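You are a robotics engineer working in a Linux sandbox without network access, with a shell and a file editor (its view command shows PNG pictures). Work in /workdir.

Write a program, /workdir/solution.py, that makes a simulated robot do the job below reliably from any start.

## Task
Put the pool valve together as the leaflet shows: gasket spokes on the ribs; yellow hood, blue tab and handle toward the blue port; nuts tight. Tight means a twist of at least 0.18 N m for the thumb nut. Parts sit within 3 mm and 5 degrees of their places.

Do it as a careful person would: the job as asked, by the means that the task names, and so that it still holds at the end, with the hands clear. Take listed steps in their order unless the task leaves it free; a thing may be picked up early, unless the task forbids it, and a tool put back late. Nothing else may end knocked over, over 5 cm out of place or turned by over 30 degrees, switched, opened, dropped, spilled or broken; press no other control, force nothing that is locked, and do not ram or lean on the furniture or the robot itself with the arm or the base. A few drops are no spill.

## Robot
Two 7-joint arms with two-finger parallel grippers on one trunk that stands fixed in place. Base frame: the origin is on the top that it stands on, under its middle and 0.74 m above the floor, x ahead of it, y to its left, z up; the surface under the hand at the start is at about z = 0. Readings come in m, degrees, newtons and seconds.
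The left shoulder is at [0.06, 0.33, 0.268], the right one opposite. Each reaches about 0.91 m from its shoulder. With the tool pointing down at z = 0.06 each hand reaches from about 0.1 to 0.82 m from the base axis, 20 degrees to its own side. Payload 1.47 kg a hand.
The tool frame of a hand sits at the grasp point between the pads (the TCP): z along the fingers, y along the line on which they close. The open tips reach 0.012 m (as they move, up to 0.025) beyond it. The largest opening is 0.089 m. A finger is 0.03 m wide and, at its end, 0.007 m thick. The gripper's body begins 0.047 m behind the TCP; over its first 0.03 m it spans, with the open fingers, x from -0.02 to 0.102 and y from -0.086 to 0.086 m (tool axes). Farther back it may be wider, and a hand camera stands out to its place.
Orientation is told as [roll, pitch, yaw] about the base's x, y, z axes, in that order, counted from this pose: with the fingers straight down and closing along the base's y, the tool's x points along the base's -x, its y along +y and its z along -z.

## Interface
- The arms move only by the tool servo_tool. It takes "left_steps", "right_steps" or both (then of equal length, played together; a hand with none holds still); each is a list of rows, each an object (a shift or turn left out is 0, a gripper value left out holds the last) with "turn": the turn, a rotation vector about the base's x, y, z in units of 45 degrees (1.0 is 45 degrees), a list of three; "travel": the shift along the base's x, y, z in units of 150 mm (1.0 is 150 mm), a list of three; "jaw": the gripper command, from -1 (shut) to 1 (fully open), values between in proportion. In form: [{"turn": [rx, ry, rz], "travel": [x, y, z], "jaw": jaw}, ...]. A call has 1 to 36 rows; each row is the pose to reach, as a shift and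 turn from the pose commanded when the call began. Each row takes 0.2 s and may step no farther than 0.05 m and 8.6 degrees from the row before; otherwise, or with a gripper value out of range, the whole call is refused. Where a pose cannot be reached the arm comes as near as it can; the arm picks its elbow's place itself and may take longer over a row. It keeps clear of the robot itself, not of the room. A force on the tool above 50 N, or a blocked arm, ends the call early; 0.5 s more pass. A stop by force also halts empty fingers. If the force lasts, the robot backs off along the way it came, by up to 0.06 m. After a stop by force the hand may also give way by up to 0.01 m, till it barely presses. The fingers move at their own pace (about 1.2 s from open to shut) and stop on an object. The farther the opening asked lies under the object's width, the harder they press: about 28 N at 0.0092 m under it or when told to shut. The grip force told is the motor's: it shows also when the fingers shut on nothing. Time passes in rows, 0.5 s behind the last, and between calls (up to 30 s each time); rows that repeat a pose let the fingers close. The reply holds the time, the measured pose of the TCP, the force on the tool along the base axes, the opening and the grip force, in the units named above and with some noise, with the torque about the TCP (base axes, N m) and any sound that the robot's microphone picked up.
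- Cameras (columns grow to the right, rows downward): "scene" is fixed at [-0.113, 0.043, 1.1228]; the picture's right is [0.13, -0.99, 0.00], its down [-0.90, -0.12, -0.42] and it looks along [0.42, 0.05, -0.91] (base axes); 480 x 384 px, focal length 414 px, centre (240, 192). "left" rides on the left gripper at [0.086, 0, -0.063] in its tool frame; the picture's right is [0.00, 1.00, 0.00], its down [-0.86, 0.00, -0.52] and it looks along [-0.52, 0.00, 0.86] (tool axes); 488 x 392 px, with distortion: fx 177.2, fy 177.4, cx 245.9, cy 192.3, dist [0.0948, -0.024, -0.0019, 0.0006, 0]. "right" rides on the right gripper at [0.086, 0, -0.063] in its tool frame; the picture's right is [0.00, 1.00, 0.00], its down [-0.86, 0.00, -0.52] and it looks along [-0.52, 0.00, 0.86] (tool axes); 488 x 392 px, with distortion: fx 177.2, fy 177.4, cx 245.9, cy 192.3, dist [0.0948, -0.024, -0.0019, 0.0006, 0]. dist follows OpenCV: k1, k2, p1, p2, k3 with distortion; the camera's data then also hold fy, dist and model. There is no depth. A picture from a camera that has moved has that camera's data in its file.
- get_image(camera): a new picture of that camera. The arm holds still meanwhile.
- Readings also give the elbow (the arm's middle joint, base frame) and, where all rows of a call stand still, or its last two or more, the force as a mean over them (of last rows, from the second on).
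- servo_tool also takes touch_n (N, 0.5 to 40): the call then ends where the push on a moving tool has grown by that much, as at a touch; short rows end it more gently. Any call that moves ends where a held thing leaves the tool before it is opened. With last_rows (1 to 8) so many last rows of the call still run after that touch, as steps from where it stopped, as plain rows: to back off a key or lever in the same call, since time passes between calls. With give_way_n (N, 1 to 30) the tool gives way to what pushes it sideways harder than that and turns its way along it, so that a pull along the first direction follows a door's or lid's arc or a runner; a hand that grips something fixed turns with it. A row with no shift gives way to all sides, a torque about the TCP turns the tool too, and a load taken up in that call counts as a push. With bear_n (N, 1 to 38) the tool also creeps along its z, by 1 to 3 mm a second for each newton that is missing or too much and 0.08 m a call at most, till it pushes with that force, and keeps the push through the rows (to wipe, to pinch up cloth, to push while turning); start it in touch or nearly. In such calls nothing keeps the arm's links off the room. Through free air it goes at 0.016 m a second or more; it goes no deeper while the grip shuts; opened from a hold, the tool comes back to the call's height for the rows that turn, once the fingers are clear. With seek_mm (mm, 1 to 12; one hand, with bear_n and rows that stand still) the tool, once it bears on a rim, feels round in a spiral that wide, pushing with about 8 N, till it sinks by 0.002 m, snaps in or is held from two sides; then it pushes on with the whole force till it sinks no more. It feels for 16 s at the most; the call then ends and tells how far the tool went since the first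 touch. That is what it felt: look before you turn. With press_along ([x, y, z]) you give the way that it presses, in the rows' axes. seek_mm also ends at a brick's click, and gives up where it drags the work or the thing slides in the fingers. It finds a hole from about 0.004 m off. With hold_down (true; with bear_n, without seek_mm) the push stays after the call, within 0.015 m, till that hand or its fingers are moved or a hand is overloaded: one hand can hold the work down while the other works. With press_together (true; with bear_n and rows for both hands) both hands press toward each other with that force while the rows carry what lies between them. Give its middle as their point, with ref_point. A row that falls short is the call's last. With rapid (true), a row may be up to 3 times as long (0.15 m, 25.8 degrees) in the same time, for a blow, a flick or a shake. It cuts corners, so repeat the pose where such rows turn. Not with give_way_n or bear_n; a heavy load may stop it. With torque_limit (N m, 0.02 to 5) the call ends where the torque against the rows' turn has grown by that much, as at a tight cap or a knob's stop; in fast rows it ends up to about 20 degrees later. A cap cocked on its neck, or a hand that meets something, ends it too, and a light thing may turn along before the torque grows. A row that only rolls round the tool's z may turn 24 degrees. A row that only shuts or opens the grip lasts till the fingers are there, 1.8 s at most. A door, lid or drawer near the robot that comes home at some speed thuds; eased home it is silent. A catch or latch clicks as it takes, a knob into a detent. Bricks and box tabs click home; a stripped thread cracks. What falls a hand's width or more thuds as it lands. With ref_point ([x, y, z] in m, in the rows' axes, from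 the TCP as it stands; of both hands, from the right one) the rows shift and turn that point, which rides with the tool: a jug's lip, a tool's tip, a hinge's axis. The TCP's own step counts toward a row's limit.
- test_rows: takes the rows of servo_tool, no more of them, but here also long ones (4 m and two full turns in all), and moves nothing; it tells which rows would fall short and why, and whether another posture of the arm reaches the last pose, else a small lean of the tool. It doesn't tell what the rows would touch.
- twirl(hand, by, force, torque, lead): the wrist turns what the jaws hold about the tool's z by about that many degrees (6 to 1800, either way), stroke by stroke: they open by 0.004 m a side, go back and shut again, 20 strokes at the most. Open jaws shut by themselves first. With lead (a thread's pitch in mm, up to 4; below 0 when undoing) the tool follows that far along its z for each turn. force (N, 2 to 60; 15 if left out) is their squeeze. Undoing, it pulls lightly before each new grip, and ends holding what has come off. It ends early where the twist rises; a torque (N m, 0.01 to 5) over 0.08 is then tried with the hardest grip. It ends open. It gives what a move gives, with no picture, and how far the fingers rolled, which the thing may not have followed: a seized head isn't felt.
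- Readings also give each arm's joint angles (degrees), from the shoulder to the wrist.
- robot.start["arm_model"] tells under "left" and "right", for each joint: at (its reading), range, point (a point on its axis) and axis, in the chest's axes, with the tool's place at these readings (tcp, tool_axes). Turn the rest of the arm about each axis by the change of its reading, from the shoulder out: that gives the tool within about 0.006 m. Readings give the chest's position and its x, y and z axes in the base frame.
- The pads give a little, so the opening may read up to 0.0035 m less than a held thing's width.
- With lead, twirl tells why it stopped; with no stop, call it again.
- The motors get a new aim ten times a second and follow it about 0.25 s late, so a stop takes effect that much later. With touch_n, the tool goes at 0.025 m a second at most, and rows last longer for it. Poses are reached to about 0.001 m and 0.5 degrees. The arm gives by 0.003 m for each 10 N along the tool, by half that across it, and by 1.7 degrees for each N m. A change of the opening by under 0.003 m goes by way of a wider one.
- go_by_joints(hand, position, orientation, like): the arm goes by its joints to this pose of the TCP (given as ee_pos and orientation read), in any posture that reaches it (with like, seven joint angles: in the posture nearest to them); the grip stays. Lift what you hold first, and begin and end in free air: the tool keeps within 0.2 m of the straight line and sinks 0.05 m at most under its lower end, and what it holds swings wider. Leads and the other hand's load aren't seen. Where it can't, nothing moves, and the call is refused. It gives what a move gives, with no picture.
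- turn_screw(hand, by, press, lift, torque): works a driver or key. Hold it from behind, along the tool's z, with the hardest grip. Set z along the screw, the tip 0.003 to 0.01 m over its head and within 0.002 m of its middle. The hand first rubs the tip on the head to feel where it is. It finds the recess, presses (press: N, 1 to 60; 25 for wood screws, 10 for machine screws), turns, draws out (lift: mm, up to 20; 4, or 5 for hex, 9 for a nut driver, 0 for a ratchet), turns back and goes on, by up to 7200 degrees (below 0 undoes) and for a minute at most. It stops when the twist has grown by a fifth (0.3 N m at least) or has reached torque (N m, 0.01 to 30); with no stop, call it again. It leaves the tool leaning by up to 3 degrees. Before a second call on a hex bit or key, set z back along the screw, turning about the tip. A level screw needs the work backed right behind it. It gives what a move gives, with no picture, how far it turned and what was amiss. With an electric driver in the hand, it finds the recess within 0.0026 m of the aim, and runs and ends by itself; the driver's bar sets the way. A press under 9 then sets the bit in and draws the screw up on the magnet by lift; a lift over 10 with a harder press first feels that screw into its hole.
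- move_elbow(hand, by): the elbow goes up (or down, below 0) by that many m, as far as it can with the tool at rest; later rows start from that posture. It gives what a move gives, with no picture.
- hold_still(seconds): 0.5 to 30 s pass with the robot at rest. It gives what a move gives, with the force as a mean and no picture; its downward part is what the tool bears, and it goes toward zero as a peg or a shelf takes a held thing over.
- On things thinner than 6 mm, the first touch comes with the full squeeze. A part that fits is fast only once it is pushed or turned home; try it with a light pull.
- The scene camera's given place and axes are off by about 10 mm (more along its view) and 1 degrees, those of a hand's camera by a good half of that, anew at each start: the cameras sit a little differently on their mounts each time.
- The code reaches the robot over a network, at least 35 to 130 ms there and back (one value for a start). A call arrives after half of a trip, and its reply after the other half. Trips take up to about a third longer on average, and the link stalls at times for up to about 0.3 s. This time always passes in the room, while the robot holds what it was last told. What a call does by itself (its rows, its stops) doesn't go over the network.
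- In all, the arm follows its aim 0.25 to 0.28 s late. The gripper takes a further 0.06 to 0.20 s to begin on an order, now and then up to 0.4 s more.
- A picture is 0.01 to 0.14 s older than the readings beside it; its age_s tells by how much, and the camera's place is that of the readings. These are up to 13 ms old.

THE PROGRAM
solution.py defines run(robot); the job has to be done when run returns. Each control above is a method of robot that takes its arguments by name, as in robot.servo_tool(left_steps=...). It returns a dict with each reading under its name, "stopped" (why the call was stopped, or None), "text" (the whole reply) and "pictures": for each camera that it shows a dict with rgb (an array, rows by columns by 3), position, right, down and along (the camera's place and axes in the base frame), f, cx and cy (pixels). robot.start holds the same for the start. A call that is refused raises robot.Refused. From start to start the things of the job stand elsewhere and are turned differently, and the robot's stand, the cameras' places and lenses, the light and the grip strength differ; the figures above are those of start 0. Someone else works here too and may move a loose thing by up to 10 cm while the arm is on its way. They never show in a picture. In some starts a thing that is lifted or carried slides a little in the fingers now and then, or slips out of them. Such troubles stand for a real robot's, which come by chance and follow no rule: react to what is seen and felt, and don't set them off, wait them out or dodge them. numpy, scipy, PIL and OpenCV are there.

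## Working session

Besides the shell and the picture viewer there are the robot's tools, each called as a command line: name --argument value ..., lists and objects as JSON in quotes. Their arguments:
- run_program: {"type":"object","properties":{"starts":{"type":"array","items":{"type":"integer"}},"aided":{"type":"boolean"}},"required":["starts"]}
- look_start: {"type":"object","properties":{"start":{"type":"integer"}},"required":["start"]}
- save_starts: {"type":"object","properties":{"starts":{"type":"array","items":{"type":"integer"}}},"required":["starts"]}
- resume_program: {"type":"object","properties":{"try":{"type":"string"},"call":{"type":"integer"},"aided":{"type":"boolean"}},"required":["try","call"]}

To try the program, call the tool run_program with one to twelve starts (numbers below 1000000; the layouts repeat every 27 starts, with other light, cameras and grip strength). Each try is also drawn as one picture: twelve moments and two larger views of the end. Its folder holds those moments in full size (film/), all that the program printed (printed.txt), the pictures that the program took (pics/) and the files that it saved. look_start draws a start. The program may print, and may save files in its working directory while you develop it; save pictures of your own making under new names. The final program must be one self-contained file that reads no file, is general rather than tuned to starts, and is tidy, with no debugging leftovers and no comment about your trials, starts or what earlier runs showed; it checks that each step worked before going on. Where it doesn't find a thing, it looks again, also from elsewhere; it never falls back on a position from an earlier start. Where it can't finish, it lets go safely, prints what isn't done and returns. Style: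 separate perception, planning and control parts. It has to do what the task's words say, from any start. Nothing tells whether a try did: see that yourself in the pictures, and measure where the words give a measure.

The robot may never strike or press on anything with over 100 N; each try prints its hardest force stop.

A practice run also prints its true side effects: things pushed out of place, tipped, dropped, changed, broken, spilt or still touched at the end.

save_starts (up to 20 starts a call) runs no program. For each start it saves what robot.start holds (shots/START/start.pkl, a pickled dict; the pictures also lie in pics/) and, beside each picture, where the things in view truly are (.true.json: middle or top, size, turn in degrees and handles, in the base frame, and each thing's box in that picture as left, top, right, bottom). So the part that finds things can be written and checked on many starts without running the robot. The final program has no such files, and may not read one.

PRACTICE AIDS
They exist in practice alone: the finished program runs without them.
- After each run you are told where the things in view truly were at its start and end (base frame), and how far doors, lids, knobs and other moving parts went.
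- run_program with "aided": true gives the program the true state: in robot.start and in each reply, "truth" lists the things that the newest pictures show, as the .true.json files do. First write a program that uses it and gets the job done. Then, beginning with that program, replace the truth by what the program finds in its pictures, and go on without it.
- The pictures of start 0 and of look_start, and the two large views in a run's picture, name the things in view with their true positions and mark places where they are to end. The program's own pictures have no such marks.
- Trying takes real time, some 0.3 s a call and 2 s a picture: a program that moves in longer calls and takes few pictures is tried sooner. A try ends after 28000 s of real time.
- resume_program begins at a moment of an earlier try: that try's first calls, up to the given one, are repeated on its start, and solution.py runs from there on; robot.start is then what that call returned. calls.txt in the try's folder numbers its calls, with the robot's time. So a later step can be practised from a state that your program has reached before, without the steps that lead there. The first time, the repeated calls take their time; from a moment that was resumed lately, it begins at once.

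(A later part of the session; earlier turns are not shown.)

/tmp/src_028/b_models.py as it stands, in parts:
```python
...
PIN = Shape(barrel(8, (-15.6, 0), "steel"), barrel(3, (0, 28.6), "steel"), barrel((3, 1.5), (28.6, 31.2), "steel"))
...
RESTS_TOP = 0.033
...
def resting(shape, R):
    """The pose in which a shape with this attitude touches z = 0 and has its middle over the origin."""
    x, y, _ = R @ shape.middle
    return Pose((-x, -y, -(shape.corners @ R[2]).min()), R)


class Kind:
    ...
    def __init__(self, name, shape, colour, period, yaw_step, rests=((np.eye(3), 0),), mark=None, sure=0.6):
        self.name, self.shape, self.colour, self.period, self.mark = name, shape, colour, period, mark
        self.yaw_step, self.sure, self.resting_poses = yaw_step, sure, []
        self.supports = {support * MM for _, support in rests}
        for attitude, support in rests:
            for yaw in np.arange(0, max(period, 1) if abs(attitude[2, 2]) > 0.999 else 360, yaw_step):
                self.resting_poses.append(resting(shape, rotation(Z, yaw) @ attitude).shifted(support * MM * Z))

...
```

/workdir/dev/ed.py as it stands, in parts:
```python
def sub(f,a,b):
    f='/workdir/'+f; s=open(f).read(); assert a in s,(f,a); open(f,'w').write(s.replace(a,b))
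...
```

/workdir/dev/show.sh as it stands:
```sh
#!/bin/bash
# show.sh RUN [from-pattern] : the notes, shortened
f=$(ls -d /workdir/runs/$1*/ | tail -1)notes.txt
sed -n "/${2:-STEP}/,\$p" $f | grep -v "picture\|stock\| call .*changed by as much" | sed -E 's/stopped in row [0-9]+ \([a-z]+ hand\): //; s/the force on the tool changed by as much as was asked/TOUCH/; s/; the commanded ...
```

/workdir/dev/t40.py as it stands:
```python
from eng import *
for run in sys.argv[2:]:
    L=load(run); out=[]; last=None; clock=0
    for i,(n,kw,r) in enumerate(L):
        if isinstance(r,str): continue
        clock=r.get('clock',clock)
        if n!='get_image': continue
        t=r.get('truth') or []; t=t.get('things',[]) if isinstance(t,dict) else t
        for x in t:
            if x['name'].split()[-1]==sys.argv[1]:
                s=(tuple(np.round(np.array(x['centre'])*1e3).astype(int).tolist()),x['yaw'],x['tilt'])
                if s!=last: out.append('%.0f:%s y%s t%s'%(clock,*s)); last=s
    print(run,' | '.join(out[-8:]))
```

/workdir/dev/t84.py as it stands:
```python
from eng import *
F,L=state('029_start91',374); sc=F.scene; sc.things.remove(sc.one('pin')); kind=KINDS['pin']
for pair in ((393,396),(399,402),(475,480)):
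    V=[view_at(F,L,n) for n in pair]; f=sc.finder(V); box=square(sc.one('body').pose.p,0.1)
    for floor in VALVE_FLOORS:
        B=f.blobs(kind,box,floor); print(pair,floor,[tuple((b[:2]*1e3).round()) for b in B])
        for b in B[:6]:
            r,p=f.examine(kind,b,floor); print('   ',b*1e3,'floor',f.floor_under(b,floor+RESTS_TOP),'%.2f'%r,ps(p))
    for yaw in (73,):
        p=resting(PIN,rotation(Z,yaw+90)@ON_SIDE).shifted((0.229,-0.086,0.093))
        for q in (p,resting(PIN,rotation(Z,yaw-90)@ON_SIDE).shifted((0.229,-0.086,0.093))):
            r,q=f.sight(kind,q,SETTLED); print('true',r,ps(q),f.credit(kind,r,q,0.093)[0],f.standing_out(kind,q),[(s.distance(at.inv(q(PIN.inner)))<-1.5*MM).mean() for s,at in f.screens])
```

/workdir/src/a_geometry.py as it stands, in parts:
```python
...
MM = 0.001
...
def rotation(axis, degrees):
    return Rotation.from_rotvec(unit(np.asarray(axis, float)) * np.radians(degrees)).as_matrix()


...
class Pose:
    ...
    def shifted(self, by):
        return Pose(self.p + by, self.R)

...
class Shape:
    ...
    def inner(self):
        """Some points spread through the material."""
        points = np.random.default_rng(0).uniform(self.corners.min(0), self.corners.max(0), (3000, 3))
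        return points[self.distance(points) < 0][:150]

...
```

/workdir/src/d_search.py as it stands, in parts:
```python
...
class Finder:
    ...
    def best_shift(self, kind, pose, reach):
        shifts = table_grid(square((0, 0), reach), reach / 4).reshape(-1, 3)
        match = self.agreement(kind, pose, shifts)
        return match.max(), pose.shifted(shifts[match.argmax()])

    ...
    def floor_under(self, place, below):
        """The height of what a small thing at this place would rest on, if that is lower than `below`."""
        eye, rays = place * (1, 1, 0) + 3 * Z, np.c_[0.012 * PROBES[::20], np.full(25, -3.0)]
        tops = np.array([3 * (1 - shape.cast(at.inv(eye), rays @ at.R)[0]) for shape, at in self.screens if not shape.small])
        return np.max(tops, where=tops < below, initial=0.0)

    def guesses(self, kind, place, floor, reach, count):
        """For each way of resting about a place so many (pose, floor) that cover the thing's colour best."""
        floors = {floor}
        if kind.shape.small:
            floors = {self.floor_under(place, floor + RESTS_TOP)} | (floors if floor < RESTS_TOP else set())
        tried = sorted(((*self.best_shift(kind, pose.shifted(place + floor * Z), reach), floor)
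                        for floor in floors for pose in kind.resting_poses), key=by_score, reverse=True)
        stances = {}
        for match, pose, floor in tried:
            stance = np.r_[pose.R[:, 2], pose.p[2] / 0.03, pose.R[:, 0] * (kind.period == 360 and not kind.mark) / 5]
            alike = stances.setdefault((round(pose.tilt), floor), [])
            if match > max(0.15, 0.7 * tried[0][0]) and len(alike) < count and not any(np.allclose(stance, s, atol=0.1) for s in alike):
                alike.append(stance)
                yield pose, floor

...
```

```bash
cd /workdir/dev; export OPENBLAS_NUM_THREADS=1; cat /tmp/b.txt; sed -n '/^class Shape/,/^def /p' ../src/a_geometry.py | head -40; cat t77.py; cat t9.py
```

```text
028_start62 1.8 0.46  0.0mm -0.3deg | 0.46  0.0mm -0.3deg | 0.46  0.0mm -0.3deg | 0.46  0.0mm -0.2deg
028_start63 1.4 0.56  0.1mm -0.2deg | 0.56  0.1mm -0.2deg | 0.56  0.1mm -0.2deg | 0.56  0.1mm -0.1deg
class Shape:
    """Solids added and cut away in order, with the edges that a camera can see on them."""

    def __init__(self, *solids):
        self.solids = solids
        self.planes = np.vstack([s.planes for s in solids]).astype(np.float32)
        sizes = [len(s.planes) for s in solids]
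        self.firsts = np.cumsum([0] + sizes[:-1])
        self.filled = np.array([s.colour is not None for s in solids])
        self.inward = np.repeat(np.where(self.filled, 1, -1), sizes).astype(np.float32)
        self.corners = np.vstack([s.corners for s in solids if s.colour])
        self.middle = (self.corners.min(0) + self.corners.max(0)) / 2
        self.radius = np.linalg.norm(self.corners - self.middle, axis=1).max()
        self.small = self.radius < 0.03

    def distance(self, points):
        """A lower bound of the distance to the surface, negative inside."""
        heights = self.planes[:, :3] @ np.asarray(points, np.float32).T + self.planes[:, 3:]
        result = np.full(len(points), np.inf)
        for first, solid in zip(self.firsts, self.solids):
            d = heights[first:first + len(solid.planes)].max(0)
            result = np.minimum(result, d) if solid.colour else np.maximum(result, -d)
        return result

    def cast(self, eye, rays, shrink=0.0):
        """Per ray the multiple of it at which it first meets the shape, and the solid met."""
        height = (self.planes[:, :3] @ eye + self.planes[:, 3] + shrink * self.inward).astype(np.float32)
        slope = np.asarray(rays, np.float32) @ self.planes[:, :3].T
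        slope[slope == 0] = 1e-12
        cross = -height / slope
        enter = np.maximum.reduceat(np.where(slope < 0, cross, -1e9), self.firsts, axis=1)
        leave = np.minimum.reduceat(np.where(slope > 0, cross, 1e9), self.firsts, axis=1)
        probe = np.where(self.filled, enter, leave) + 1e-5
        owner = np.full(probe.shape, -1)
        for k in range(len(self.solids)):
            within = (enter[:, k, None] < probe) & (probe < leave[:, k, None])
            owner[within] = k if self.filled[k] else -1
        probe[(owner < 0) | (probe < 0)] = np.inf
        rows, first = np.arange(len(probe)), probe.argmin(1)
        return probe[rows, first], np.where(np.isfinite(probe[rows, first]), owner[rows, first], -1)
"""Replays the tracks of a kind: name part parts runs..."""
from eng import *
LOUD[0]=False
name=sys.argv[1]; part,parts=int(sys.argv[2]),int(sys.argv[3]); runs=sorted(sum([glob.glob(f'/workdir/runs/{r}*') for r in sys.argv[4:]],[]))[part::parts]
kind=KINDS[name]; ok=0
for path in runs:
    run=path.split('/')[-1]; Ls=open(path+'/notes.txt').read().split('\n'); pics=[]; call=None; F=None; prior=None
    states=sorted(int(re.search(r'_(\d+).pkl',f)[1]) for f in glob.glob(path+'/state_*.pkl'))
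    if not states or 'calibrated' not in ''.join(Ls): continue
    for l in Ls:
        if m:=re.search(r'STEP.*after call (\d+)',l): call=int(m[1]); F=None
        if m:=re.search(r'picture (\d+)',l): pics.append(int(m[1]))
        if m:=re.search(r'(choose|find) %s .*?\((\S+) (\S+) (\S+) y(\S+) t(\S+)\)'%name,l): prior=[float(x) for x in m.groups()[1:]]; pics=[]
        if re.search('track %s'%name,l) and call and prior and pics:
            if F is None: F,L=state(run,call)
            V=[view_at(F,L,n) for n in pics[-2:]]; T=V[-1].truth; T=T['things'] if isinstance(T,dict) else T
            if not T: continue
            pose=Pose(np.array(prior[:3])*MM,rotation(Z,prior[3])@rotation(X,prior[4]))
            th=min(F.scene.loose(name),key=lambda t:np.linalg.norm(t.middle-pose.p),default=None)
            t0=time.time(); r,p=F.scene.finder(V,th).follow(kind,pose); mid=p(kind.shape.middle)
            c=[t for t in T if NAMES.get(t['name'])==name]
            if not c: continue
            t=min(c,key=lambda t:np.linalg.norm(t['centre']-mid)); e=np.linalg.norm(t['centre']-mid)*1e3
            if e>3 or abs(p.tilt-t['tilt'])>8: print(run,l[:7],'%.2f'%r,ps(p),'err %.1f true y%.0f t%.0f'%(e,t['yaw'],t['tilt']),'%.1fs'%(time.time()-t0),'was',l.split(name)[1][:50],flush=True)
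            else: ok+=1; print('ok %.2f t%.0f %.1fs'%(r,t['tilt'],time.time()-t0),file=sys.stderr)
print('ok',ok)
from eng import *
import sys
LOUD[0]=False
def fake(n):
    S=pickle.load(open(f'/workdir/shots/{n}/start.pkl','rb'))
    class R: start=S
    F=Fitter(R); sc=F.scene; T=all_truth(n)
    B=json.load(open('/workdir/dev/bodies.json')).get(str(n))
    if not B: return None
    sc.things.append(Thing(KINDS['body'],upright(B[0],B[1],0,-90)))
    wood=np.zeros(table_grid(WORK_AREA,MAP_STEP).shape[:2],bool); G=table_grid(WORK_AREA,MAP_STEP)
    for t in T:
        k=NAMES.get(t['name']); c=np.array(t['centre'])
        if not k:
            loc=(G-c)@rotation(Z,t['yaw']); wood|=(abs(loc[...,0])<t['size'][0]/2)&(abs(loc[...,1])<t['size'][1]/2); continue
        Rm=rotation(Z,t['yaw'])
        if k=='rotor': Rm=rotation((1,n%3-1,0),t['tilt'])@Rm
        if k=='handle': Rm=Rm@(ON_SIDE if n%2 else ON_SIDE.T) if t['tilt']>60 else Rm@rotation(Y,-t['tilt'])
        if k=='pin': Rm=Rm@ON_SIDE
        if k=='leaflet': Rm=Rm
        sc.things.append(Thing(KINDS[k],Pose(c-Rm@KINDS[k].shape.middle,Rm)))
    tb=sc.table=Table.__new__(Table); lo,hi=B[1]-0.66,B[1]+0.66; tb.span=(max(lo,-0.84),min(hi,0.84))
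    tb.sides=ConvexHull([(0,tb.span[0]),(0,tb.span[1]),(0.74,tb.span[0]),(0.74,tb.span[1])]).equations
    tb.rest_distances=tb.clutter_distances=distance_map(wood)
    sc.fence_in(); return F
if __name__=='__main__':
  for n in [int(a) for a in sys.argv[1:]] or range(27):
    F=fake(n)
    if not F: print(n,'no body'); continue
    sc=F.scene; out=[]; t0=time.time()
    for seat in seats_on(sc.one('body').pose):
        L=sc.loose(seat.kind.name)
        if not L: out.append(seat.kind.name[:3]+':?'); continue
        th=min(L,key=lambda t:np.linalg.norm(t.middle-seat.pose.p)); t1=time.time()
        rid=sc.riders(th)
        r=F.place.routes(th,seat); p=r.best_pick({a:0 for a in F.arms})
        if p is None: s='NONE'
        else:
            leg=r.next_leg(*p); tool=th.pose@p[1].tool
            s='%s%s%.0f/%.1f'%(p[0].side[0],'' if leg.seat else 'H' if leg.taken else 'T',180-tool.tilt,leg.cost)
        out.append('%s:%s%s%s'%(seat.kind.name[:3],s,'+rider' if rid else '','(%.0fs)'%(time.time()-t1) if time.time()-t1>2 else ''))
        th.pose=seat.pose; th.placed=True
    print(n,' '.join(out),flush=True)
```

```bash
cd /workdir/dev; export OPENBLAS_NUM_THREADS=1; grep -n "def inner" -A8 ../src/a_geometry.py; cat > /tmp/e2.py <<'EOF'
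import sys; sys.path.append('/workdir/dev')
from ed import *
sub('src/b_models.py','''                self.resting_poses.append(resting(shape, rotation(Z, yaw) @ attitude).shifted(support * MM * Z))''','''                self.resting_poses.append(resting(shape, rotation(Z, yaw) @ attitude).shifted(support * MM * Z))''')
sub('src/d_search.py','''        floors = {floor}
        if kind.shape.small:
            floors = {self.floor_under(place, floor + RESTS_TOP)} | (floors if floor < RESTS_TOP else set())
        tried = sorted(((*self.best_shift(kind, pose.shifted(place + floor * Z), reach), floor)
                        for floor in floors for pose in kind.resting_poses), key=by_score, reverse=True)
''','''        floors, poses = {floor}, kind.resting_poses
        if kind.shape.small:
            floors = {self.floor_under(place, floor + RESTS_TOP)} | (floors if floor < RESTS_TOP else set())
            poses = [pose.shifted(pose(kind.shape.inner).mean(0) * (-0.6, -0.6, 0)) for pose in poses]
        tried = sorted(((*self.best_shift(kind, pose.shifted(place + floor * Z), reach), floor)
                        for floor in floors for pose in poses), key=by_score, reverse=True)
''')
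EOF
cd /workdir; python3 /tmp/e2.py; cd dev; python3 t84.py | grep -v "^true\|0.058\|floor 0.0[056 ]" | cut -c1-100; python3 -c "
from eng import *
print(PIN.inner.mean(0)*1e3,PIN.middle*1e3,PIN.radius)"; cat /tmp/b.txt
```

```text
191:    def inner(self):
192-        """Some points spread through the material."""
193-        points = np.random.default_rng(0).uniform(self.corners.min(0), self.corners.max(0), (3000, 3))
194-        return points[self.distance(points) < 0][:150]
195-
196-    def outline(self, eye):
197-        """Points and tangents of the creases and of the barrels' sides as seen from `eye`."""
198-        sides = [line for s in self.solids if s.barrel and s.colour for line in barrel_sides(*s.barrel, eye)]
199-        if not sides:
(393, 396) 0.085 [(np.float64(214.0), np.float64(-82.0)), (np.float64(246.0), np.float64(-50.0)), (n
    [214.05 -82.07   0.  ] floor 0.09296894 0.54 (222.0 -83.3 101.0 y73.4 t90.0)
    [246.05 -50.07   0.  ] floor 0.09296554 0.37 (247.3 -51.1 100.7 y0.5 t90.1)
    [290.05  -2.07   0.  ] floor 0.09295982 0.32 (287.4 -5.6 100.1 y-1.4 t87.7)
    [334.05 -50.07   0.  ] floor 0.09296411 0.00 (334.0 -50.1 0.0 y0.0 t0.0)
    [ 286.05 -150.07    0.  ] floor 0.09497398 0.10 (286.5 -140.6 103.2 y-133.3 t90.1)
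    [ 286.05 -102.07    0.  ] floor 0.09297001 0.08 (285.8 -100.2 110.6 y-15.5 t91.3)
(399, 402) 0.085 [(np.float64(246.0), np.float64(-46.0)), (np.float64(214.0), np.float64(-86.0)), (n
    [246.05 -46.07   0.  ] floor 0.09296501 0.33 (245.3 -50.4 99.6 y6.3 t90.2)
    [214.05 -86.07   0.  ] floor 0.09296948 0.62 (222.0 -83.6 99.8 y71.7 t89.2)
    [290.05  -2.07   0.  ] floor 0.09295982 0.34 (289.0 -6.6 100.9 y-0.4 t91.3)
    [334.05 -50.07   0.  ] floor 0.09296411 0.21 (329.5 -55.3 101.0 y-58.1 t89.2)
    [ 302.05 -150.07    0.  ] floor 0.09497309 0.14 (292.0 -141.9 103.2 y-121.5 t90.0)
    [290.05 -98.07   0.  ] floor 0.092969656 0.00 (290.0 -98.1 0.0 y0.0 t0.0)
(475, 480) 0.085 [(np.float64(210.0), np.float64(-86.0)), (np.float64(246.0), np.float64(-46.0)), (n
    [210.05 -86.07   0.  ] floor 0.09296912 0.57 (221.9 -83.2 100.4 y72.5 t90.2)
    [246.05 -46.07   0.  ] floor 0.09296501 0.35 (248.5 -50.2 99.5 y-5.4 t89.4)
    [290.05   1.93   0.  ] floor 0.09295964 0.26 (288.5 -6.3 100.0 y-1.4 t91.3)
    [334.05 -50.07   0.  ] floor 0.09296411 0.19 (336.2 -57.7 99.7 y20.5 t88.5)
    [ 302.05 -150.07    0.  ] floor 0.09497309 0.10 (293.9 -140.3 100.6 y-106.5 t90.4)
    [290.05 -98.07   0.  ] floor 0.092969656 0.00 (290.0 -98.1 0.0 y0.0 t0.0)
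[ 0.34  0.44 -3.94] [0.  0.  7.8] 0.02472973918180295
028_start62 1.8 0.46  0.0mm -0.3deg | 0.46  0.0mm -0.3deg | 0.46  0.0mm -0.3deg | 0.46  0.0mm -0.2deg
028_start63 1.4 0.56  0.1mm -0.2deg | 0.56  0.1mm -0.2deg | 0.56  0.1mm -0.2deg | 0.56  0.1mm -0.1deg
028_start66 5.7 0.44  0.0mm -0.4deg | 0.44  0.0mm -0.4deg | 0.44  0.0mm -0.4deg | 0.44  0.0mm -0.5deg
```

```bash
cd /workdir; W=190 dev/show.sh 029_start86 "STEP 6" "settled\|travel\|before\|loose\|stroke\|final\|regard" | head -120; cd dev; python3 t40.py nut 029_start86 | tail -30
```

```text
 348.9 STEP 6 nut after call 205 
 348.9 choose nut (73.7 -229.4 -0.6 y-0.0 t0.9) to_seat 4.465 right (80.3 -221.7 32.8 y50.2 t140.8) | err [-0.3 -0.5 -1.1] true y-8 t0
 358.6 track nut 0.7433 (73.3 -228.7 -0.2 y4.0 t0.7) 2 | err [-0.6 0.4 -0.7] true y-8 t0
 366.2 at grip [1.48 2.01 0.02] 
 367.7 clasp nut 0.0241 0.0252 [-0.11 -0.03 0.35] 
 369.2 FAULT drop nut (281.8 206.9 107.0 y152.3 t42.0) | err [-5.9 62. 5.3] true y-72 t0
 382.0 SETBACK let go on purpose 
 398.4 find nut [0.2888 0.2058 0.1123] 0.7555 (281.4 201.7 93.4 y-13.8 t0.5) | err [0.4 -0.2 -0.1] true y144 t0
 398.4 choose nut (281.4 201.7 93.4 y-0.0 t0.5) to_seat 2.946 left (287.8 202.0 125.9 y-0.1 t165.2) | err [0.4 -0.2 -0.1] true y144 t0
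 412.9 track nut 1.005 (281.3 202.0 93.1 y4.6 t0.5) 2 | err [0.3 0. -0.4] true y144 t0
 422.1 at grip [-0.9796 -0.8828 0.5888] 
 423.5 clasp nut 0.0256 0.0252 [-0.01 0.03 0.12] 
 431.7 insert [-0.22 0.5 13.45] [0.169 -0.0074 0.1942] [-0.4 0.1 -1.2] 
 431.7 insert [-0.22 0.5 13.45] [0.169 -0.0074 0.1942] [-0.4 0.1 -1.2] 
 431.7 insert [-0.22 0.5 13.45] [0.169 -0.0074 0.1942] [-0.4 0.1 -1.2] 
 435.2 insert [-1.14 0.12 4.84] [0.2029 -0.1423 0.1689] [1.2 0.3 1. ] TOUCH 
 436.3 insert [-1.09 0.12 4.81] [0.1437 -0.3187 0.1685] [0.69 0.13 -0.09] 
 436.3 insert [-1.09 0.12 4.81] [0.1437 -0.3187 0.1685] [0.69 0.13 -0.09] 
 436.3 insert [-1.09 0.12 4.81] [0.1437 -0.3187 0.1685] [0.69 0.13 -0.09] 
 441.6 insert [-1.15 0.91 -0.37] [0.4448 -0.3767 0.0913] [3.4 4. 1.1] TOUCH 
 444.1 STEP 7 nut after call 256 
 444.1 choose nut (462.1 -175.3 -0.5 y0.0 t1.4) to_seat 0.399 right (462.1 -176.0 29.0 y40.0 t178.6) | err [1.1 0.5 -1. ] true y97 t0
 456.3 track nut 0.7131 (461.0 -175.9 -0.4 y-2.1 t0.9) 2 | err [-0.1 -0. -0.9] true y97 t0
 465.0 at grip [0.1989 0.8975 0.4223] 
 466.4 clasp nut 0.0252 0.0252 [-0.01 -0.09 -0.1 ] 
 474.8 insert [0.19 0.67 13.83] [0.3044 -0.1617 0.0743] [0.5 0.5 0.9] 
 474.8 insert [0.19 0.67 13.83] [0.3044 -0.1617 0.0743] [0.5 0.5 0.9] 
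 474.8 insert [0.19 0.67 13.83] [0.3044 -0.1617 0.0743] [0.5 0.5 0.9] 
 479.5 insert [-0.83 0.13 1.83] [0.2102 -0.1281 0.0743] [1.2 0.7 0.2] TOUCH 
 481.6 STEP 8 nut after call 279 
 481.6 choose nut (225.0 -337.7 1.1 y-0.0 t1.1) to_seat 3.037 right (230.8 -337.6 33.8 y-0.0 t166.0) | err [1.8 0.4 0.6] true y129 t0
 492.2 track nut 0.7557 (222.3 -337.4 -0.3 y1.3 t0.5) 2 | err [-0.6 0.5 -0.8] true y129 t0
 500.9 at grip [-0.924 0.3197 0.2288] 
 502.2 clasp nut 0.0255 0.0252 [0.05 -0.14 0.23] 
 512.3 insert [-0.05 -0.16 14.05] [-0.0218 0.1401 0.2708] [0.6 0.6 -0.2] 
 512.3 insert [-0.05 -0.16 14.05] [-0.0218 0.1401 0.2708] [0.6 0.6 -0.2] 
 512.3 insert [-0.05 -0.16 14.05] [-0.0218 0.1401 0.2708] [0.6 0.6 -0.2] 
 517.8 insert [-0.3501 0.4363 -0.8504] [-0.0218 0.1401 0.2708] [-1.1 0.3 -0.2] TOUCH 
 533.9 trimmed (187.2 146.8 123.4 y100.0 t180.0) 312 
 590.4 call 326 servo_tool the torque grew by the amount asked [] 
 593.7 gripped (187.7 147.0 122.5 y-155.8 t179.6) 0.0244 [0.06 0.01 -0.02] [-0.06 0.43 0.2 ] 
 597.5 call 329 servo_tool the torque grew by the amount asked [] 
 597.5 wrench 0.31 (187.5 146.9 122.6 y-175.5 t179.6) 0.024 [-0.21 0.01 0.03] [0. 0.9 0.1] the torque grew by the amount asked 
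 602.7 INSPECT nut 1.058 (184.9 146.9 95.3 y-89.9 t1.0) [3.12 0.59] 1 | err [-2. -0. 2.8] true y118 t0
 606.9 INSPECT nut 0.9855 (187.0 146.8 92.6 y-87.9 t0.2) [0.5158 0.1182] 2 | err [-0. -0.2 0.1] true y118 t0
 606.9 STEP 9 handle after call 337 
 614.4 FAULT turned -25 (241.6 201.7 154.7 y-114.8 t179.6) 0.0078 [-0.03 0.1 0.03] 
 624.7 squared (240.2 200.0 155.4 y-89.7 t179.6) 0.0076 [0.62 0.39 0.24] [-0.07 -0.02 0.05] 
 626.8 choose handle (425.6 102.2 11.3 y140.9 t90.0) to_other_hand 4.69 right (407.6 132.3 28.3 y-39.1 t179.9) | err [0.2 0.3 -1.8] true y141 t90
 641.8 track handle 0.9033 (424.9 101.6 12.0 y140.9 t89.6) 2 | err [-0.5 -0.2 -0.7] true y141 t90
 650.2 at grip [-0.2289 0.5933 -0.7539] 
 651.5 clasp handle 0.023 0.0228 [-0.11 -0.06 -0.14] 
 670.9 at grip [0.435 -0.8328 0.2898] 
 672.3 clasp handle 0.0254 0.0252 [-0.13 0.41 -0.19] 
 685.2 insert [0.31 -0.05 29.46] [-0.1939 -0.1837 -0.1402] [-0.4 -0.2 -1.1] 
 685.2 insert [0.31 -0.05 29.46] [-0.1939 -0.1837 -0.1402] [-0.4 -0.2 -1.1] 
 685.2 insert [0.31 -0.05 29.46] [-0.1939 -0.1837 -0.1402] [-0.4 -0.2 -1.1] 
 691.5 insert [-0.37 0.55 -1.16] [0.0069 0.0155 0.1588] [-0.2 0.2 0.2] TOUCH 
 696.2 INSPECT handle 1.001 (239.6 201.6 127.2 y-90.0 t0.7) [1.77 0.74] 1 | err [-0.4 1.4 -0.3] true y-90 t0
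 696.2 STEP 10 pin after call 393 
 696.2 choose pin (445.6 -110.3 17.9 y76.1 t90.5) to_seat 7.52 left (422.8 -104.6 40.3 y-13.9 t162.5) | err [1.2 0.8 -0.2] true y-104 t90
 704.3 track pin 0.729 (445.2 -110.8 17.5 y75.7 t90.8) 2 | err [0.7 0.3 -0.6] true y-104 t90
 713.6 at grip [-1.26 -0.32 -0.31] TOUCH 
 715.0 clasp pin 0.015 0.016 [0.13 0.04 0.26] 
 716.7 FAULT drop pin (208.9 254.1 109.9 y-8.4 t90.0) | err [-244.2 359.4 91.9] true y-104 t90
 728.1 SETBACK let go on purpose 
 736.7 find pin [0.2085 0.2456 0.1109] 0.5867 (208.0 257.4 100.2 y-11.7 t89.0) | err [-0.5 -0.2 -0.6] true y169 t90
 736.7 choose pin (208.0 257.4 100.2 y-11.7 t89.0) to_table_unturned 5.513 left (213.6 245.8 121.0 y-40.0 t160.0) | err [-0.5 -0.2 -0.6] true y169 t90
 748.2 track pin 0.7416 (208.0 256.6 100.8 y-10.5 t89.5) 2 | err [-0.5 -1.1 -0.1] true y169 t90
 757.1 at grip [-0.9972 -0.4575 -0.9667] 
 759.1 clasp pin 0.0002 0.0457 [-0.44 -6.13 5.59] 
 763.3 SETBACK the fingers missed the pin 
 763.3 choose pin (208.0 256.6 100.8 y-10.5 t89.5) to_table_unturned 5.928 left (212.0 240.5 119.0 y-50.0 t180.0) | err [-0.5 -1.1 -0.1] true y169 t90
 770.7 track pin 0.6307 (205.0 262.2 101.0 y52.9 t89.0) 2 | err [-5.8 4.5 0.1] true y-128 t90
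 770.7 choose pin (205.0 262.2 101.0 y52.9 t89.0) to_table_unturned 4.536 left (227.2 242.0 119.6 y-70.0 t180.0) | err [-5.8 4.5 0.1] true y-128 t90
 778.3 track pin 0.6541 (204.3 262.4 101.5 y53.3 t88.1) 4 | err [-6.4 4.7 0.7] true y-128 t90
 785.3 at grip [-0.07 0.36 7.83] TOUCH 
 788.3 SETBACK the fingers missed the pin 
 788.3 choose pin (204.3 262.4 101.5 y53.3 t88.1) to_table_unturned 4.686 left (219.1 251.8 120.0 y-20.0 t180.0) | err [-6.4 4.7 0.7] true y-128 t90
 796.9 track pin 0.9871 (211.6 259.8 100.3 y43.9 t89.7) 2 | err [-0. 0.1 -0.7] true y-136 t90
 796.9 choose pin (211.6 259.8 100.3 y43.9 t89.7) to_table_unturned 5.218 left (223.9 246.8 119.1 y-40.0 t180.0) | err [-0. 0.1 -0.7] true y-136 t90
 804.3 track pin 0.9407 (211.5 259.8 100.3 y44.1 t89.3) 4 | err [-0. 0.2 -0.6] true y-136 t90
 811.0 at grip [-0.6501 -0.3127 -0.7087] 
 812.4 clasp pin 0.0061 0.008116 [-0.23 0.08 0.05] 
 825.3 choose pin (323.1 563.3 10.3 y134.3 t89.1) to_seat 2.756 left (311.4 551.9 30.6 y44.3 t179.1) | err [-3.4 -0.3 -55.6] true y-40 t90
 832.9 track pin 0.8105 (326.2 560.1 7.8 y140.4 t89.7) 2 | err [0.2 0.1 -0.2] true y-40 t90
 839.7 at grip [0.3596 -0.1599 0.5198] 
 841.0 clasp pin 0.0155 0.016 [0.15 0.17 0.16] 
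 848.7 insert [-38.13 -0.05 0.11] [-0.3926 -0.168 -0.1749] [0.1 0.5 -0.4] 
 848.7 insert [-38.13 -0.05 0.11] [-0.3926 -0.168 -0.1749] [0.1 0.5 -0.4] 
 848.7 insert [-38.13 -0.05 0.11] [-0.3926 -0.168 -0.1749] [0.1 0.5 -0.4] 
 850.9 insert [-29.33 1.05 0.41] [-0.3926 -0.168 -0.1749] [-0.3 0.1 -0.5] TOUCH 
 854.1 insert [-38.1 -0.14 -3.06] [-0.0932 -0.2696 -0.1754] [-0.3 0.6 0.9] 
 854.1 insert [-38.1 -0.14 -3.06] [-0.0932 -0.2696 -0.1754] [-0.3 0.6 0.9] 
 854.1 insert [-38.1 -0.14 -3.06] [-0.0932 -0.2696 -0.1754] [-0.3 0.6 0.9] 
 856.0 insert [-29.77 -0.02 -4.31] [-0.392 -0.0683 -0.0746] [-1.5 0.1 0.1] TOUCH 
 860.4 insert [-37.84 -0.21 1.93] [-0.0911 0.1303 -0.0751] [-0.4 0.2 -0.2] 
 860.4 insert [-37.84 -0.21 1.93] [-0.0911 0.1303 -0.0751] [-0.4 0.2 -0.2] 
 860.4 insert [-37.84 -0.21 1.93] [-0.0911 0.1303 -0.0751] [-0.4 0.2 -0.2] 
 862.4 insert [-29.94 -0.31 2.33] [-0.0911 0.1303 -0.0751] [-0.7 0.5 0.4] TOUCH 
 864.5 insert [-38.01 -0.04 -5.24] [-0.0916 0.0304 -0.1752] [0.8 0. 0.3] 
 864.5 insert [-38.01 -0.04 -5.24] [-0.0916 0.0304 -0.1752] [0.8 0. 0.3] 
 864.5 insert [-38.01 -0.04 -5.24] [-0.0916 0.0304 -0.1752] [0.8 0. 0.3] 
 866.5 insert [-29.64 0.39 -6.17] [-0.0911 0.1303 -0.0751] [-1. 0.2 -0.4] TOUCH 
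 866.5 SETBACK the pin did not go in 
 896.8 INSPECT handle 0.888 (241.1 199.6 125.6 y-96.4 t0.8) [1.74 6.56] 2 | err [-0.1 -0.5 -0.6] true y-97 t0
 896.8 choose handle (241.1 199.6 125.6 y-96.4 t0.8) to_seat 1.633 right (237.7 168.2 155.1 y83.6 t179.2) | err [-0.1 -0.5 -0.6] true y-97 t0
 909.0 track handle 0.9503 (241.5 200.6 126.1 y-97.0 t1.4) 2 | err [-0.2 0.8 -1.5] true y-97 t0
 916.2 at grip [-0.6988 0.4057 -0.1125] 
 917.6 clasp handle 0.0253 0.0252 [-0.04 -0.31 0.14] 
 926.8 insert [-0.09 -0.62 30.24] [-0.0712 0.0406 0.1928] [-0.2 0.1 -0.8] 
 926.8 insert [-0.09 -0.62 30.24] [-0.0712 0.0406 0.1928] [-0.2 0.1 -0.8] 
 926.8 insert [-0.09 -0.62 30.24] [-0.0712 0.0406 0.1928] [-0.2 0.1 -0.8] 
 929.0 insert [0.61 1.38 22.74] [-0.0712 0.0406 0.1928] [-0.2 -0.3 0.8] TOUCH 
 930.0 insert [0.03 1.93 25.01] [2.59 0.01 0.33] [-0.46 0.18 -0.26] 
 930.0 insert [0.03 1.93 25.01] [2.59 0.01 0.33] [-0.46 0.18 -0.26] 
 930.0 insert [0.03 1.93 25.01] [2.59 0.01 0.33] [-0.46 0.18 -0.26] 
 932.3 insert [0.55 2.43 21.42] [2.59 0.1 0.23] [-0.6 -0.5 1.4] TOUCH 
 932.3 SETBACK the handle did not go in 
 941.7 insert [0.42 0.4 29.22] [0.0565 0.2986 -0.1306] [0.6 -0.6 -1. ] 
029_start86 1018:(118, 439, 12) y59.0 t90 | 1018:(187, 147, 101) y118.0 t0 | 1018:(293, 253, 108) y127.0 t0 | 1018:(293, 147, 108) y-72.0 t0 | 1023:(118, 439, 12) y59.0 t90 | 1023:(187, 147, 101) y118.0 t0 | 1023:(293, 253, 108) y127.0 t0 | 1023:(293, 147, 108) y-72.0 t0
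```

```bash
cd /workdir; for r in 80 102 83; do echo == $r; W=170 dev/show.sh 029_start$r "STEP 9" "settled\|travel\|before\|loose\|stroke\|regard" | sed '/STEP 10/,$d' | uniq | head -36; python3 dev/t40.py rotor 029_start$r | tr '|' '\n' | tail -4 | tr '\n' '|'; echo; done
```

```text
== 80
 623.1 STEP 9 handle after call 344 
 633.7 FAULT turned -65 (340.3 100.5 155.0 y-154.8 t179.9) 0.008 [0.06 0.12 0.02] 
 644.7 squared (340.1 99.4 154.8 y-89.1 t179.9) 0.0177 [0.63 0.11 -0.25] [0.01 -0.01 0.01] 
 648.9 squared (339.7 99.3 153.4 y-59.9 t179.8) 0.0163 [0.86 0.66 0.06] [0.04 -0.07 -0.08] 
 653.9 squared (339.3 100.3 154.1 y-119.4 t179.8) 0.0082 [0.14 0.13 0.33] [0. -0.02 -0.01] 
 655.5 turned back (340.5 100.5 154.0 y-89.5 t179.9) 0.0082 [-1.6 2.2 -0.7] [0.13 0.06 -0.01] 
 658.3 choose handle (519.7 180.9 11.5 y162.2 t89.6) to_other_hand 4.437 right (492.0 202.3 28.9 y-17.8 t179.5) | err [-0.6 0.3 -1.2] true y162 t90
 674.0 track handle 0.9327 (519.6 179.4 12.4 y162.2 t92.0) 2 | err [-0.6 -1.1 -0.8] true y162 t90
 681.4 at grip [-2.14 -0.55 1.14] 
 682.8 clasp handle 0.0229 0.0228 [-0.03 0.13 0.38] 
 689.2 final handle (458.2 -2.2 130.1 y179.3 t45.6) | err [0.8 0.6 -0.7] true y179 t45
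 694.8 final handle (458.4 -2.4 130.6 y179.3 t45.0) | err [1. 0.3 0.2] true y179 t45
 701.5 at grip [0.07 -1.09 0.17] 
 702.9 clasp handle 0.0256 0.0252 [0.19 0.49 -0.09] 
 714.1 final handle (340.2 100.9 180.4 y-89.1 t0.4) | err [-0. 0.6 -0.7] true y-90 t0
 716.6 insert [0.42 -0.37 30.37] [-0.2529 0.0476 -0.1102] [0.1 -0.1 -1. ] 
 719.2 insert [-0.18 0.78 18.96] [-0.1529 0.0479 -0.1101] [0.6 -0.1 -0.2] TOUCH 
 720.3 final handle (339.9 100.6 145.9 y-89.6 t0.2) | err [0.3 0.3 -0.8] true y-90 t0
 720.3 insert [-0.09 0.57 18.94] [-0.1975 0.0043 -0.0692] [-0.24 0.67 -0.47] 
 722.2 insert [0.21 0.57 18.04] [-0.1975 0.0043 -0.0692] [0.7 1.2 -1.2] TOUCH 
 722.2 SETBACK the handle did not go in 
 726.8 final handle (337.5 99.9 182.1 y-89.5 t0.4) | err [-0.1 0.6 -0.8] true y-90 t1
 730.0 insert [0.27 -0.09 30.19] [-0.1723 0.0871 0.0278] [-0.4 0.1 -0.4] 
 732.0 insert [-0.73 0.51 22.89] [-0.1723 0.0871 0.0278] [-0.4 0. -0.1] TOUCH 
 733.1 final handle (339.4 100.6 149.8 y-89.5 t0.2) | err [0.8 0.3 -0.9] true y-90 t0
 733.1 insert [-0.63 0.54 22.83] [-0.1845 0.0937 0.0512] [-0.54 -0.29 0.38] 
 735.0 insert [-0.53 1.14 22.23] [-0.1845 0.0937 0.0512] [0.7 1. -0.6] TOUCH 
 744.4 call 419 servo_tool it sank and bears again, or is held from two sides [] 
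 744.4 insert [0.22 0.24 -1.38] [0.0113 0.4944 0.7506] [-1.69 0.06 5.88] it sank and bears again, or is held from two sides 
 749.6 INSPECT handle 1.054 (340.7 102.0 128.5 y-88.7 t1.2) [2.51 1.5 ] 1 | err [0.8 2.8 0.8] true y-89 t0
 638:(340, 101, 97) y-155.0 t0 | 669:(340, 101, 97) y-90.0 t0 | 750:(340, 100, 97) y-89.0 t0 | 894:(340, 101, 97) y-89.0 t0|
== 102
 600.4 STEP 9 handle after call 309 
 607.9 FAULT turned -25 (290.0 149.9 154.7 y-114.9 t179.9) 0.008 [-0.01 0.05 0.01] 
 617.0 squared (289.9 150.0 155.3 y-89.9 t179.5) 0.0082 [-0.54 0.44 0.64] [-0.07 -0.01 -0.01] 
 619.9 choose handle (529.6 -133.8 12.6 y174.4 t89.3) to_other_hand 4.094 left (498.0 -118.8 29.9 y174.4 t179.3) | err [-0.8 -1.1 -0.3] true y175 t90
 640.4 track handle 0.8272 (530.6 -133.6 11.8 y174.7 t90.2) 2 | err [0.2 -1.2 -1.2] true y175 t90
 646.9 at grip [0.2169 -0.3598 0.6333] 
 648.3 clasp handle 0.0232 0.0228 [-0.08 0.05 0.36] 
 659.2 final handle (380.0 -120.2 129.3 y24.7 t44.2) | err [-0.1 -0.4 -0.9] true y25 t45
 667.0 final handle (380.1 -119.9 129.6 y24.6 t43.7) | err [0. -0.2 -0.6] true y25 t45
 673.8 at grip [0.2437 0.1756 -0.3321] 
 675.2 clasp handle 0.0253 0.0252 [-0.16 0.44 0.78] 
 692.0 final handle (289.6 149.6 181.3 y-89.7 t0.5) | err [-0.2 0.2 -1.5] true y-90 t1
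 693.7 insert [0.16 -0.25 30.51] [-0.1838 -0.0059 0.3323] [-0.9 0.4 -0.3] 
 696.0 insert [0.76 0.05 22.21] [-0.1838 -0.0059 0.3323] [-0.8 0.5 0.1] TOUCH 
 697.1 final handle (290.9 150.1 149.2 y-89.7 t0.3) | err [0.1 -0.2 -1.7] true y-90 t0
 697.1 insert [0.82 0.14 22.21] [-0.0556 -0.2913 0.3579] [0.11 -0.21 0.03] 
 699.2 insert [0.92 0.24 22.21] [-0.0556 -0.2913 0.3579] [0.5 0.3 1.3] TOUCH 
 699.2 SETBACK the handle did not go in 
 703.6 final handle (290.9 149.8 181.8 y-90.3 t2.1) | err [-0.3 -0.3 -1.8] true y-90 t2
 705.4 insert [0.1 -0.08 30.32] [0.1824 -0.2004 -0.2067] [0. 0.2 -0.3] 
 710.6 insert [-0.8 0.36 -1.47] [0.0824 -0.1997 -0.2065] [0. 0.6 0. ] 
 715.5 INSPECT handle 0.9427 (289.7 151.8 127.5 y-90.4 t1.2) [1.89 1.21] 1 | err [0.4 1.6 -0.2] true y-90 t0
 222:(290, 150, 97) y-90.0 t0 | 612:(290, 151, 97) y-115.0 t0 | 630:(290, 150, 97) y-90.0 t0 | 812:(291, 150, 97) y-90.0 t0|
== 83
 635.0 STEP 9 handle after call 373 
 644.1 FAULT turned -25 (289.9 0.4 155.1 y65.2 t179.7) 0.008 [0. 0.04 0.08] 
 654.0 squared (289.9 -0.6 155.1 y90.1 t179.9) 0.0077 [0.62 -0.47 0.37] [0.01 -0.02 0. ] 
 656.5 choose handle (432.2 -37.5 32.2 y-112.6 t1.0) to_seat 1.048 right (433.3 -34.0 61.2 y67.4 t179.0) | err [0.4 0.8 -2.3] true y-113 t0
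 665.4 track handle 0.9229 (431.9 -38.3 33.2 y-113.3 t0.5) 2 | err [-0.5 0.2 -1. ] true y-113 t0
 675.1 at grip [2.01 0.8 -1.45] 
 676.4 clasp handle 0.0252 0.0252 [-0.22 -0.16 0.15] 
 681.1 final handle (291.4 1.0 181.5 y-89.8 t0.5) | err [0.6 -0.3 -1. ] true y-90 t1
 683.4 insert [-0.47 0.1 29.94] [-0.0261 -0.0312 0.0538] [-0.3 -0.6 -0.5] 
 685.7 insert [-1.28 0.5 22.64] [-0.0261 -0.0312 -0.0462] [0.8 0.2 0.5] TOUCH 
 686.7 final handle (288.7 0.5 149.6 y-89.6 t0.1) | err [0.1 0.2 -1.3] true y-90 t0
 686.7 insert [-1.23 0.5 22.6 ] [-0.0485 -0.1415 0.2319] [-0.18 -0.57 0.01] 
 689.0 insert [-0.93 0.25 22.59] [0.0515 -0.1413 0.2318] [-0.4 0.6 0.3] TOUCH 
 689.0 SETBACK the handle did not go in 
 693.2 final handle (288.3 1.1 183.9 y-89.8 t0.2) | err [0.5 -0.2 -1.1] true y-90 t0
 696.3 insert [-0.66 -0.02 29.85] [0.3439 0.0298 0.046 ] [-0.1 0.4 -0.5] 
 701.5 insert [-0.3645 -0.0221 -0.9479] [0.3439 0.0298 0.046 ] [-0.9 1. -0.4] 
 706.6 INSPECT handle 0.9753 (289.7 2.4 127.8 y-89.6 t1.0) [2.5 1.03] 1 | err [-0. 1.1 0.2] true y-90 t0
 226:(290, 0, 97) y-90.0 t0 | 647:(290, 1, 97) y-115.0 t0 | 662:(290, 1, 97) y-90.0 t0 | 847:(290, 0, 97) y-90.0 t0|
```

```bash
cd /workdir; python3 dev/t40.py leaflet 029_start85 026_start58; cat dev/t40.py dev/t23.py; grep -n "STEP\|SETBACK\|stock leaflet" runs/029_start85/notes.txt | cut -c1-150; cat /tmp/b.txt
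```

```text
029_start85 6:(606, 254, 133) y-84.0 t0 | 727:(627, 260, 133) y-80.0 t0
026_start58 6:(606, 254, 133) y-84.0 t0 | 885:(622, 260, 133) y-81.0 t0
from eng import *
for run in sys.argv[2:]:
    L=load(run); out=[]; last=None; clock=0
    for i,(n,kw,r) in enumerate(L):
        if isinstance(r,str): continue
        clock=r.get('clock',clock)
        if n!='get_image': continue
        t=r.get('truth') or []; t=t.get('things',[]) if isinstance(t,dict) else t
        for x in t:
            if x['name'].split()[-1]==sys.argv[1]:
                s=(tuple(np.round(np.array(x['centre'])*1e3).astype(int).tolist()),x['yaw'],x['tilt'])
                if s!=last: out.append('%.0f:%s y%s t%s'%(clock,*s)); last=s
    print(run,' | '.join(out[-8:]))
from eng import *
run,a,b=sys.argv[1],float(sys.argv[2]),float(sys.argv[3]); L=load(run)
for i,(n,kw,r) in enumerate(L):
    if isinstance(r,str) or not a<=r.get('clock',-1)<=b: continue
    side='left' if 'left_steps' in kw or kw.get('hand')=='left' or kw.get('camera')=='left' else 'right' if 'right_steps' in kw or kw.get('hand')=='right' or kw.get('camera')=='right' else None
    rows=kw.get(f'{side}_steps',[])
    s='%d %.1f %s %s n=%d '%(i,r['clock'],n[:5],side,len(rows))
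    if rows: s+='last %s jaw %.2f '%(np.round(np.array(rows[-1]['travel'])*150,1),rows[-1]['jaw'])
    if side and side+'_ee_pos' in r: s+='pos %s gap %.1f F %s'%(np.round(np.array(r[side+'_ee_pos'])*1e3,1),r[side+'_finger_gap']*1e3,r[side+'_contact_force'])
    t=r.get('truth') or []; t=t.get('things',[]) if isinstance(t,dict) else t
    if n=='get_image': s+=str([(x['name'].split()[-1],x['centre'],x['yaw'],x['tilt']) for x in t if x['name'].split()[-1] in sys.argv[4:]])
    print(s,{k:v for k,v in kw.items() if 'steps' not in k and k not in('hand','camera')} or '',(r.get('stopped') or '')[:40])
11:  24.9 stock leaflet 0.64 (609.1 253.4 -1.3 y-84.2 t3.6) 
42:  70.3 STEP 0 gasket after call 43 
72: 136.9 STEP 1 rotor after call 74 
83: 159.3 SETBACK the rotor slipped out of the fingers 
112: 205.1 STEP 2 washer after call 122 
145: 248.9 STEP 3 spring after call 150 
170: 290.3 STEP 4 cover after call 178 
196: 330.8 STEP 5 nut after call 203 
219: 371.5 STEP 6 nut after call 225 
231: 410.3 SETBACK let go on purpose 
277: 537.6 STEP 7 nut after call 302 
299: 577.0 STEP 8 nut after call 324 
310: 600.4 SETBACK the nut slipped out of the fingers 
337: 646.3 STEP 9 handle after call 366 
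382: 756.6 SETBACK the handle is not held as planned 
421: 812.0 STEP 10 pin after call 463 
434: 841.5 SETBACK let go on purpose 
028_start62 1.8 0.46  0.0mm -0.3deg | 0.46  0.0mm -0.3deg | 0.46  0.0mm -0.3deg | 0.46  0.0mm -0.2deg
028_start63 1.4 0.56  0.1mm -0.2deg | 0.56  0.1mm -0.2deg | 0.56  0.1mm -0.2deg | 0.56  0.1mm -0.1deg
028_start66 5.7 0.44  0.0mm -0.4deg | 0.44  0.0mm -0.4deg | 0.44  0.0mm -0.4deg | 0.44  0.0mm -0.5deg
028_start67 0.9 0.53  0.1mm -0.2deg | 0.53  0.1mm -0.2deg | 0.53  0.1mm -0.2deg | 0.53  0.1mm -0.1deg
```

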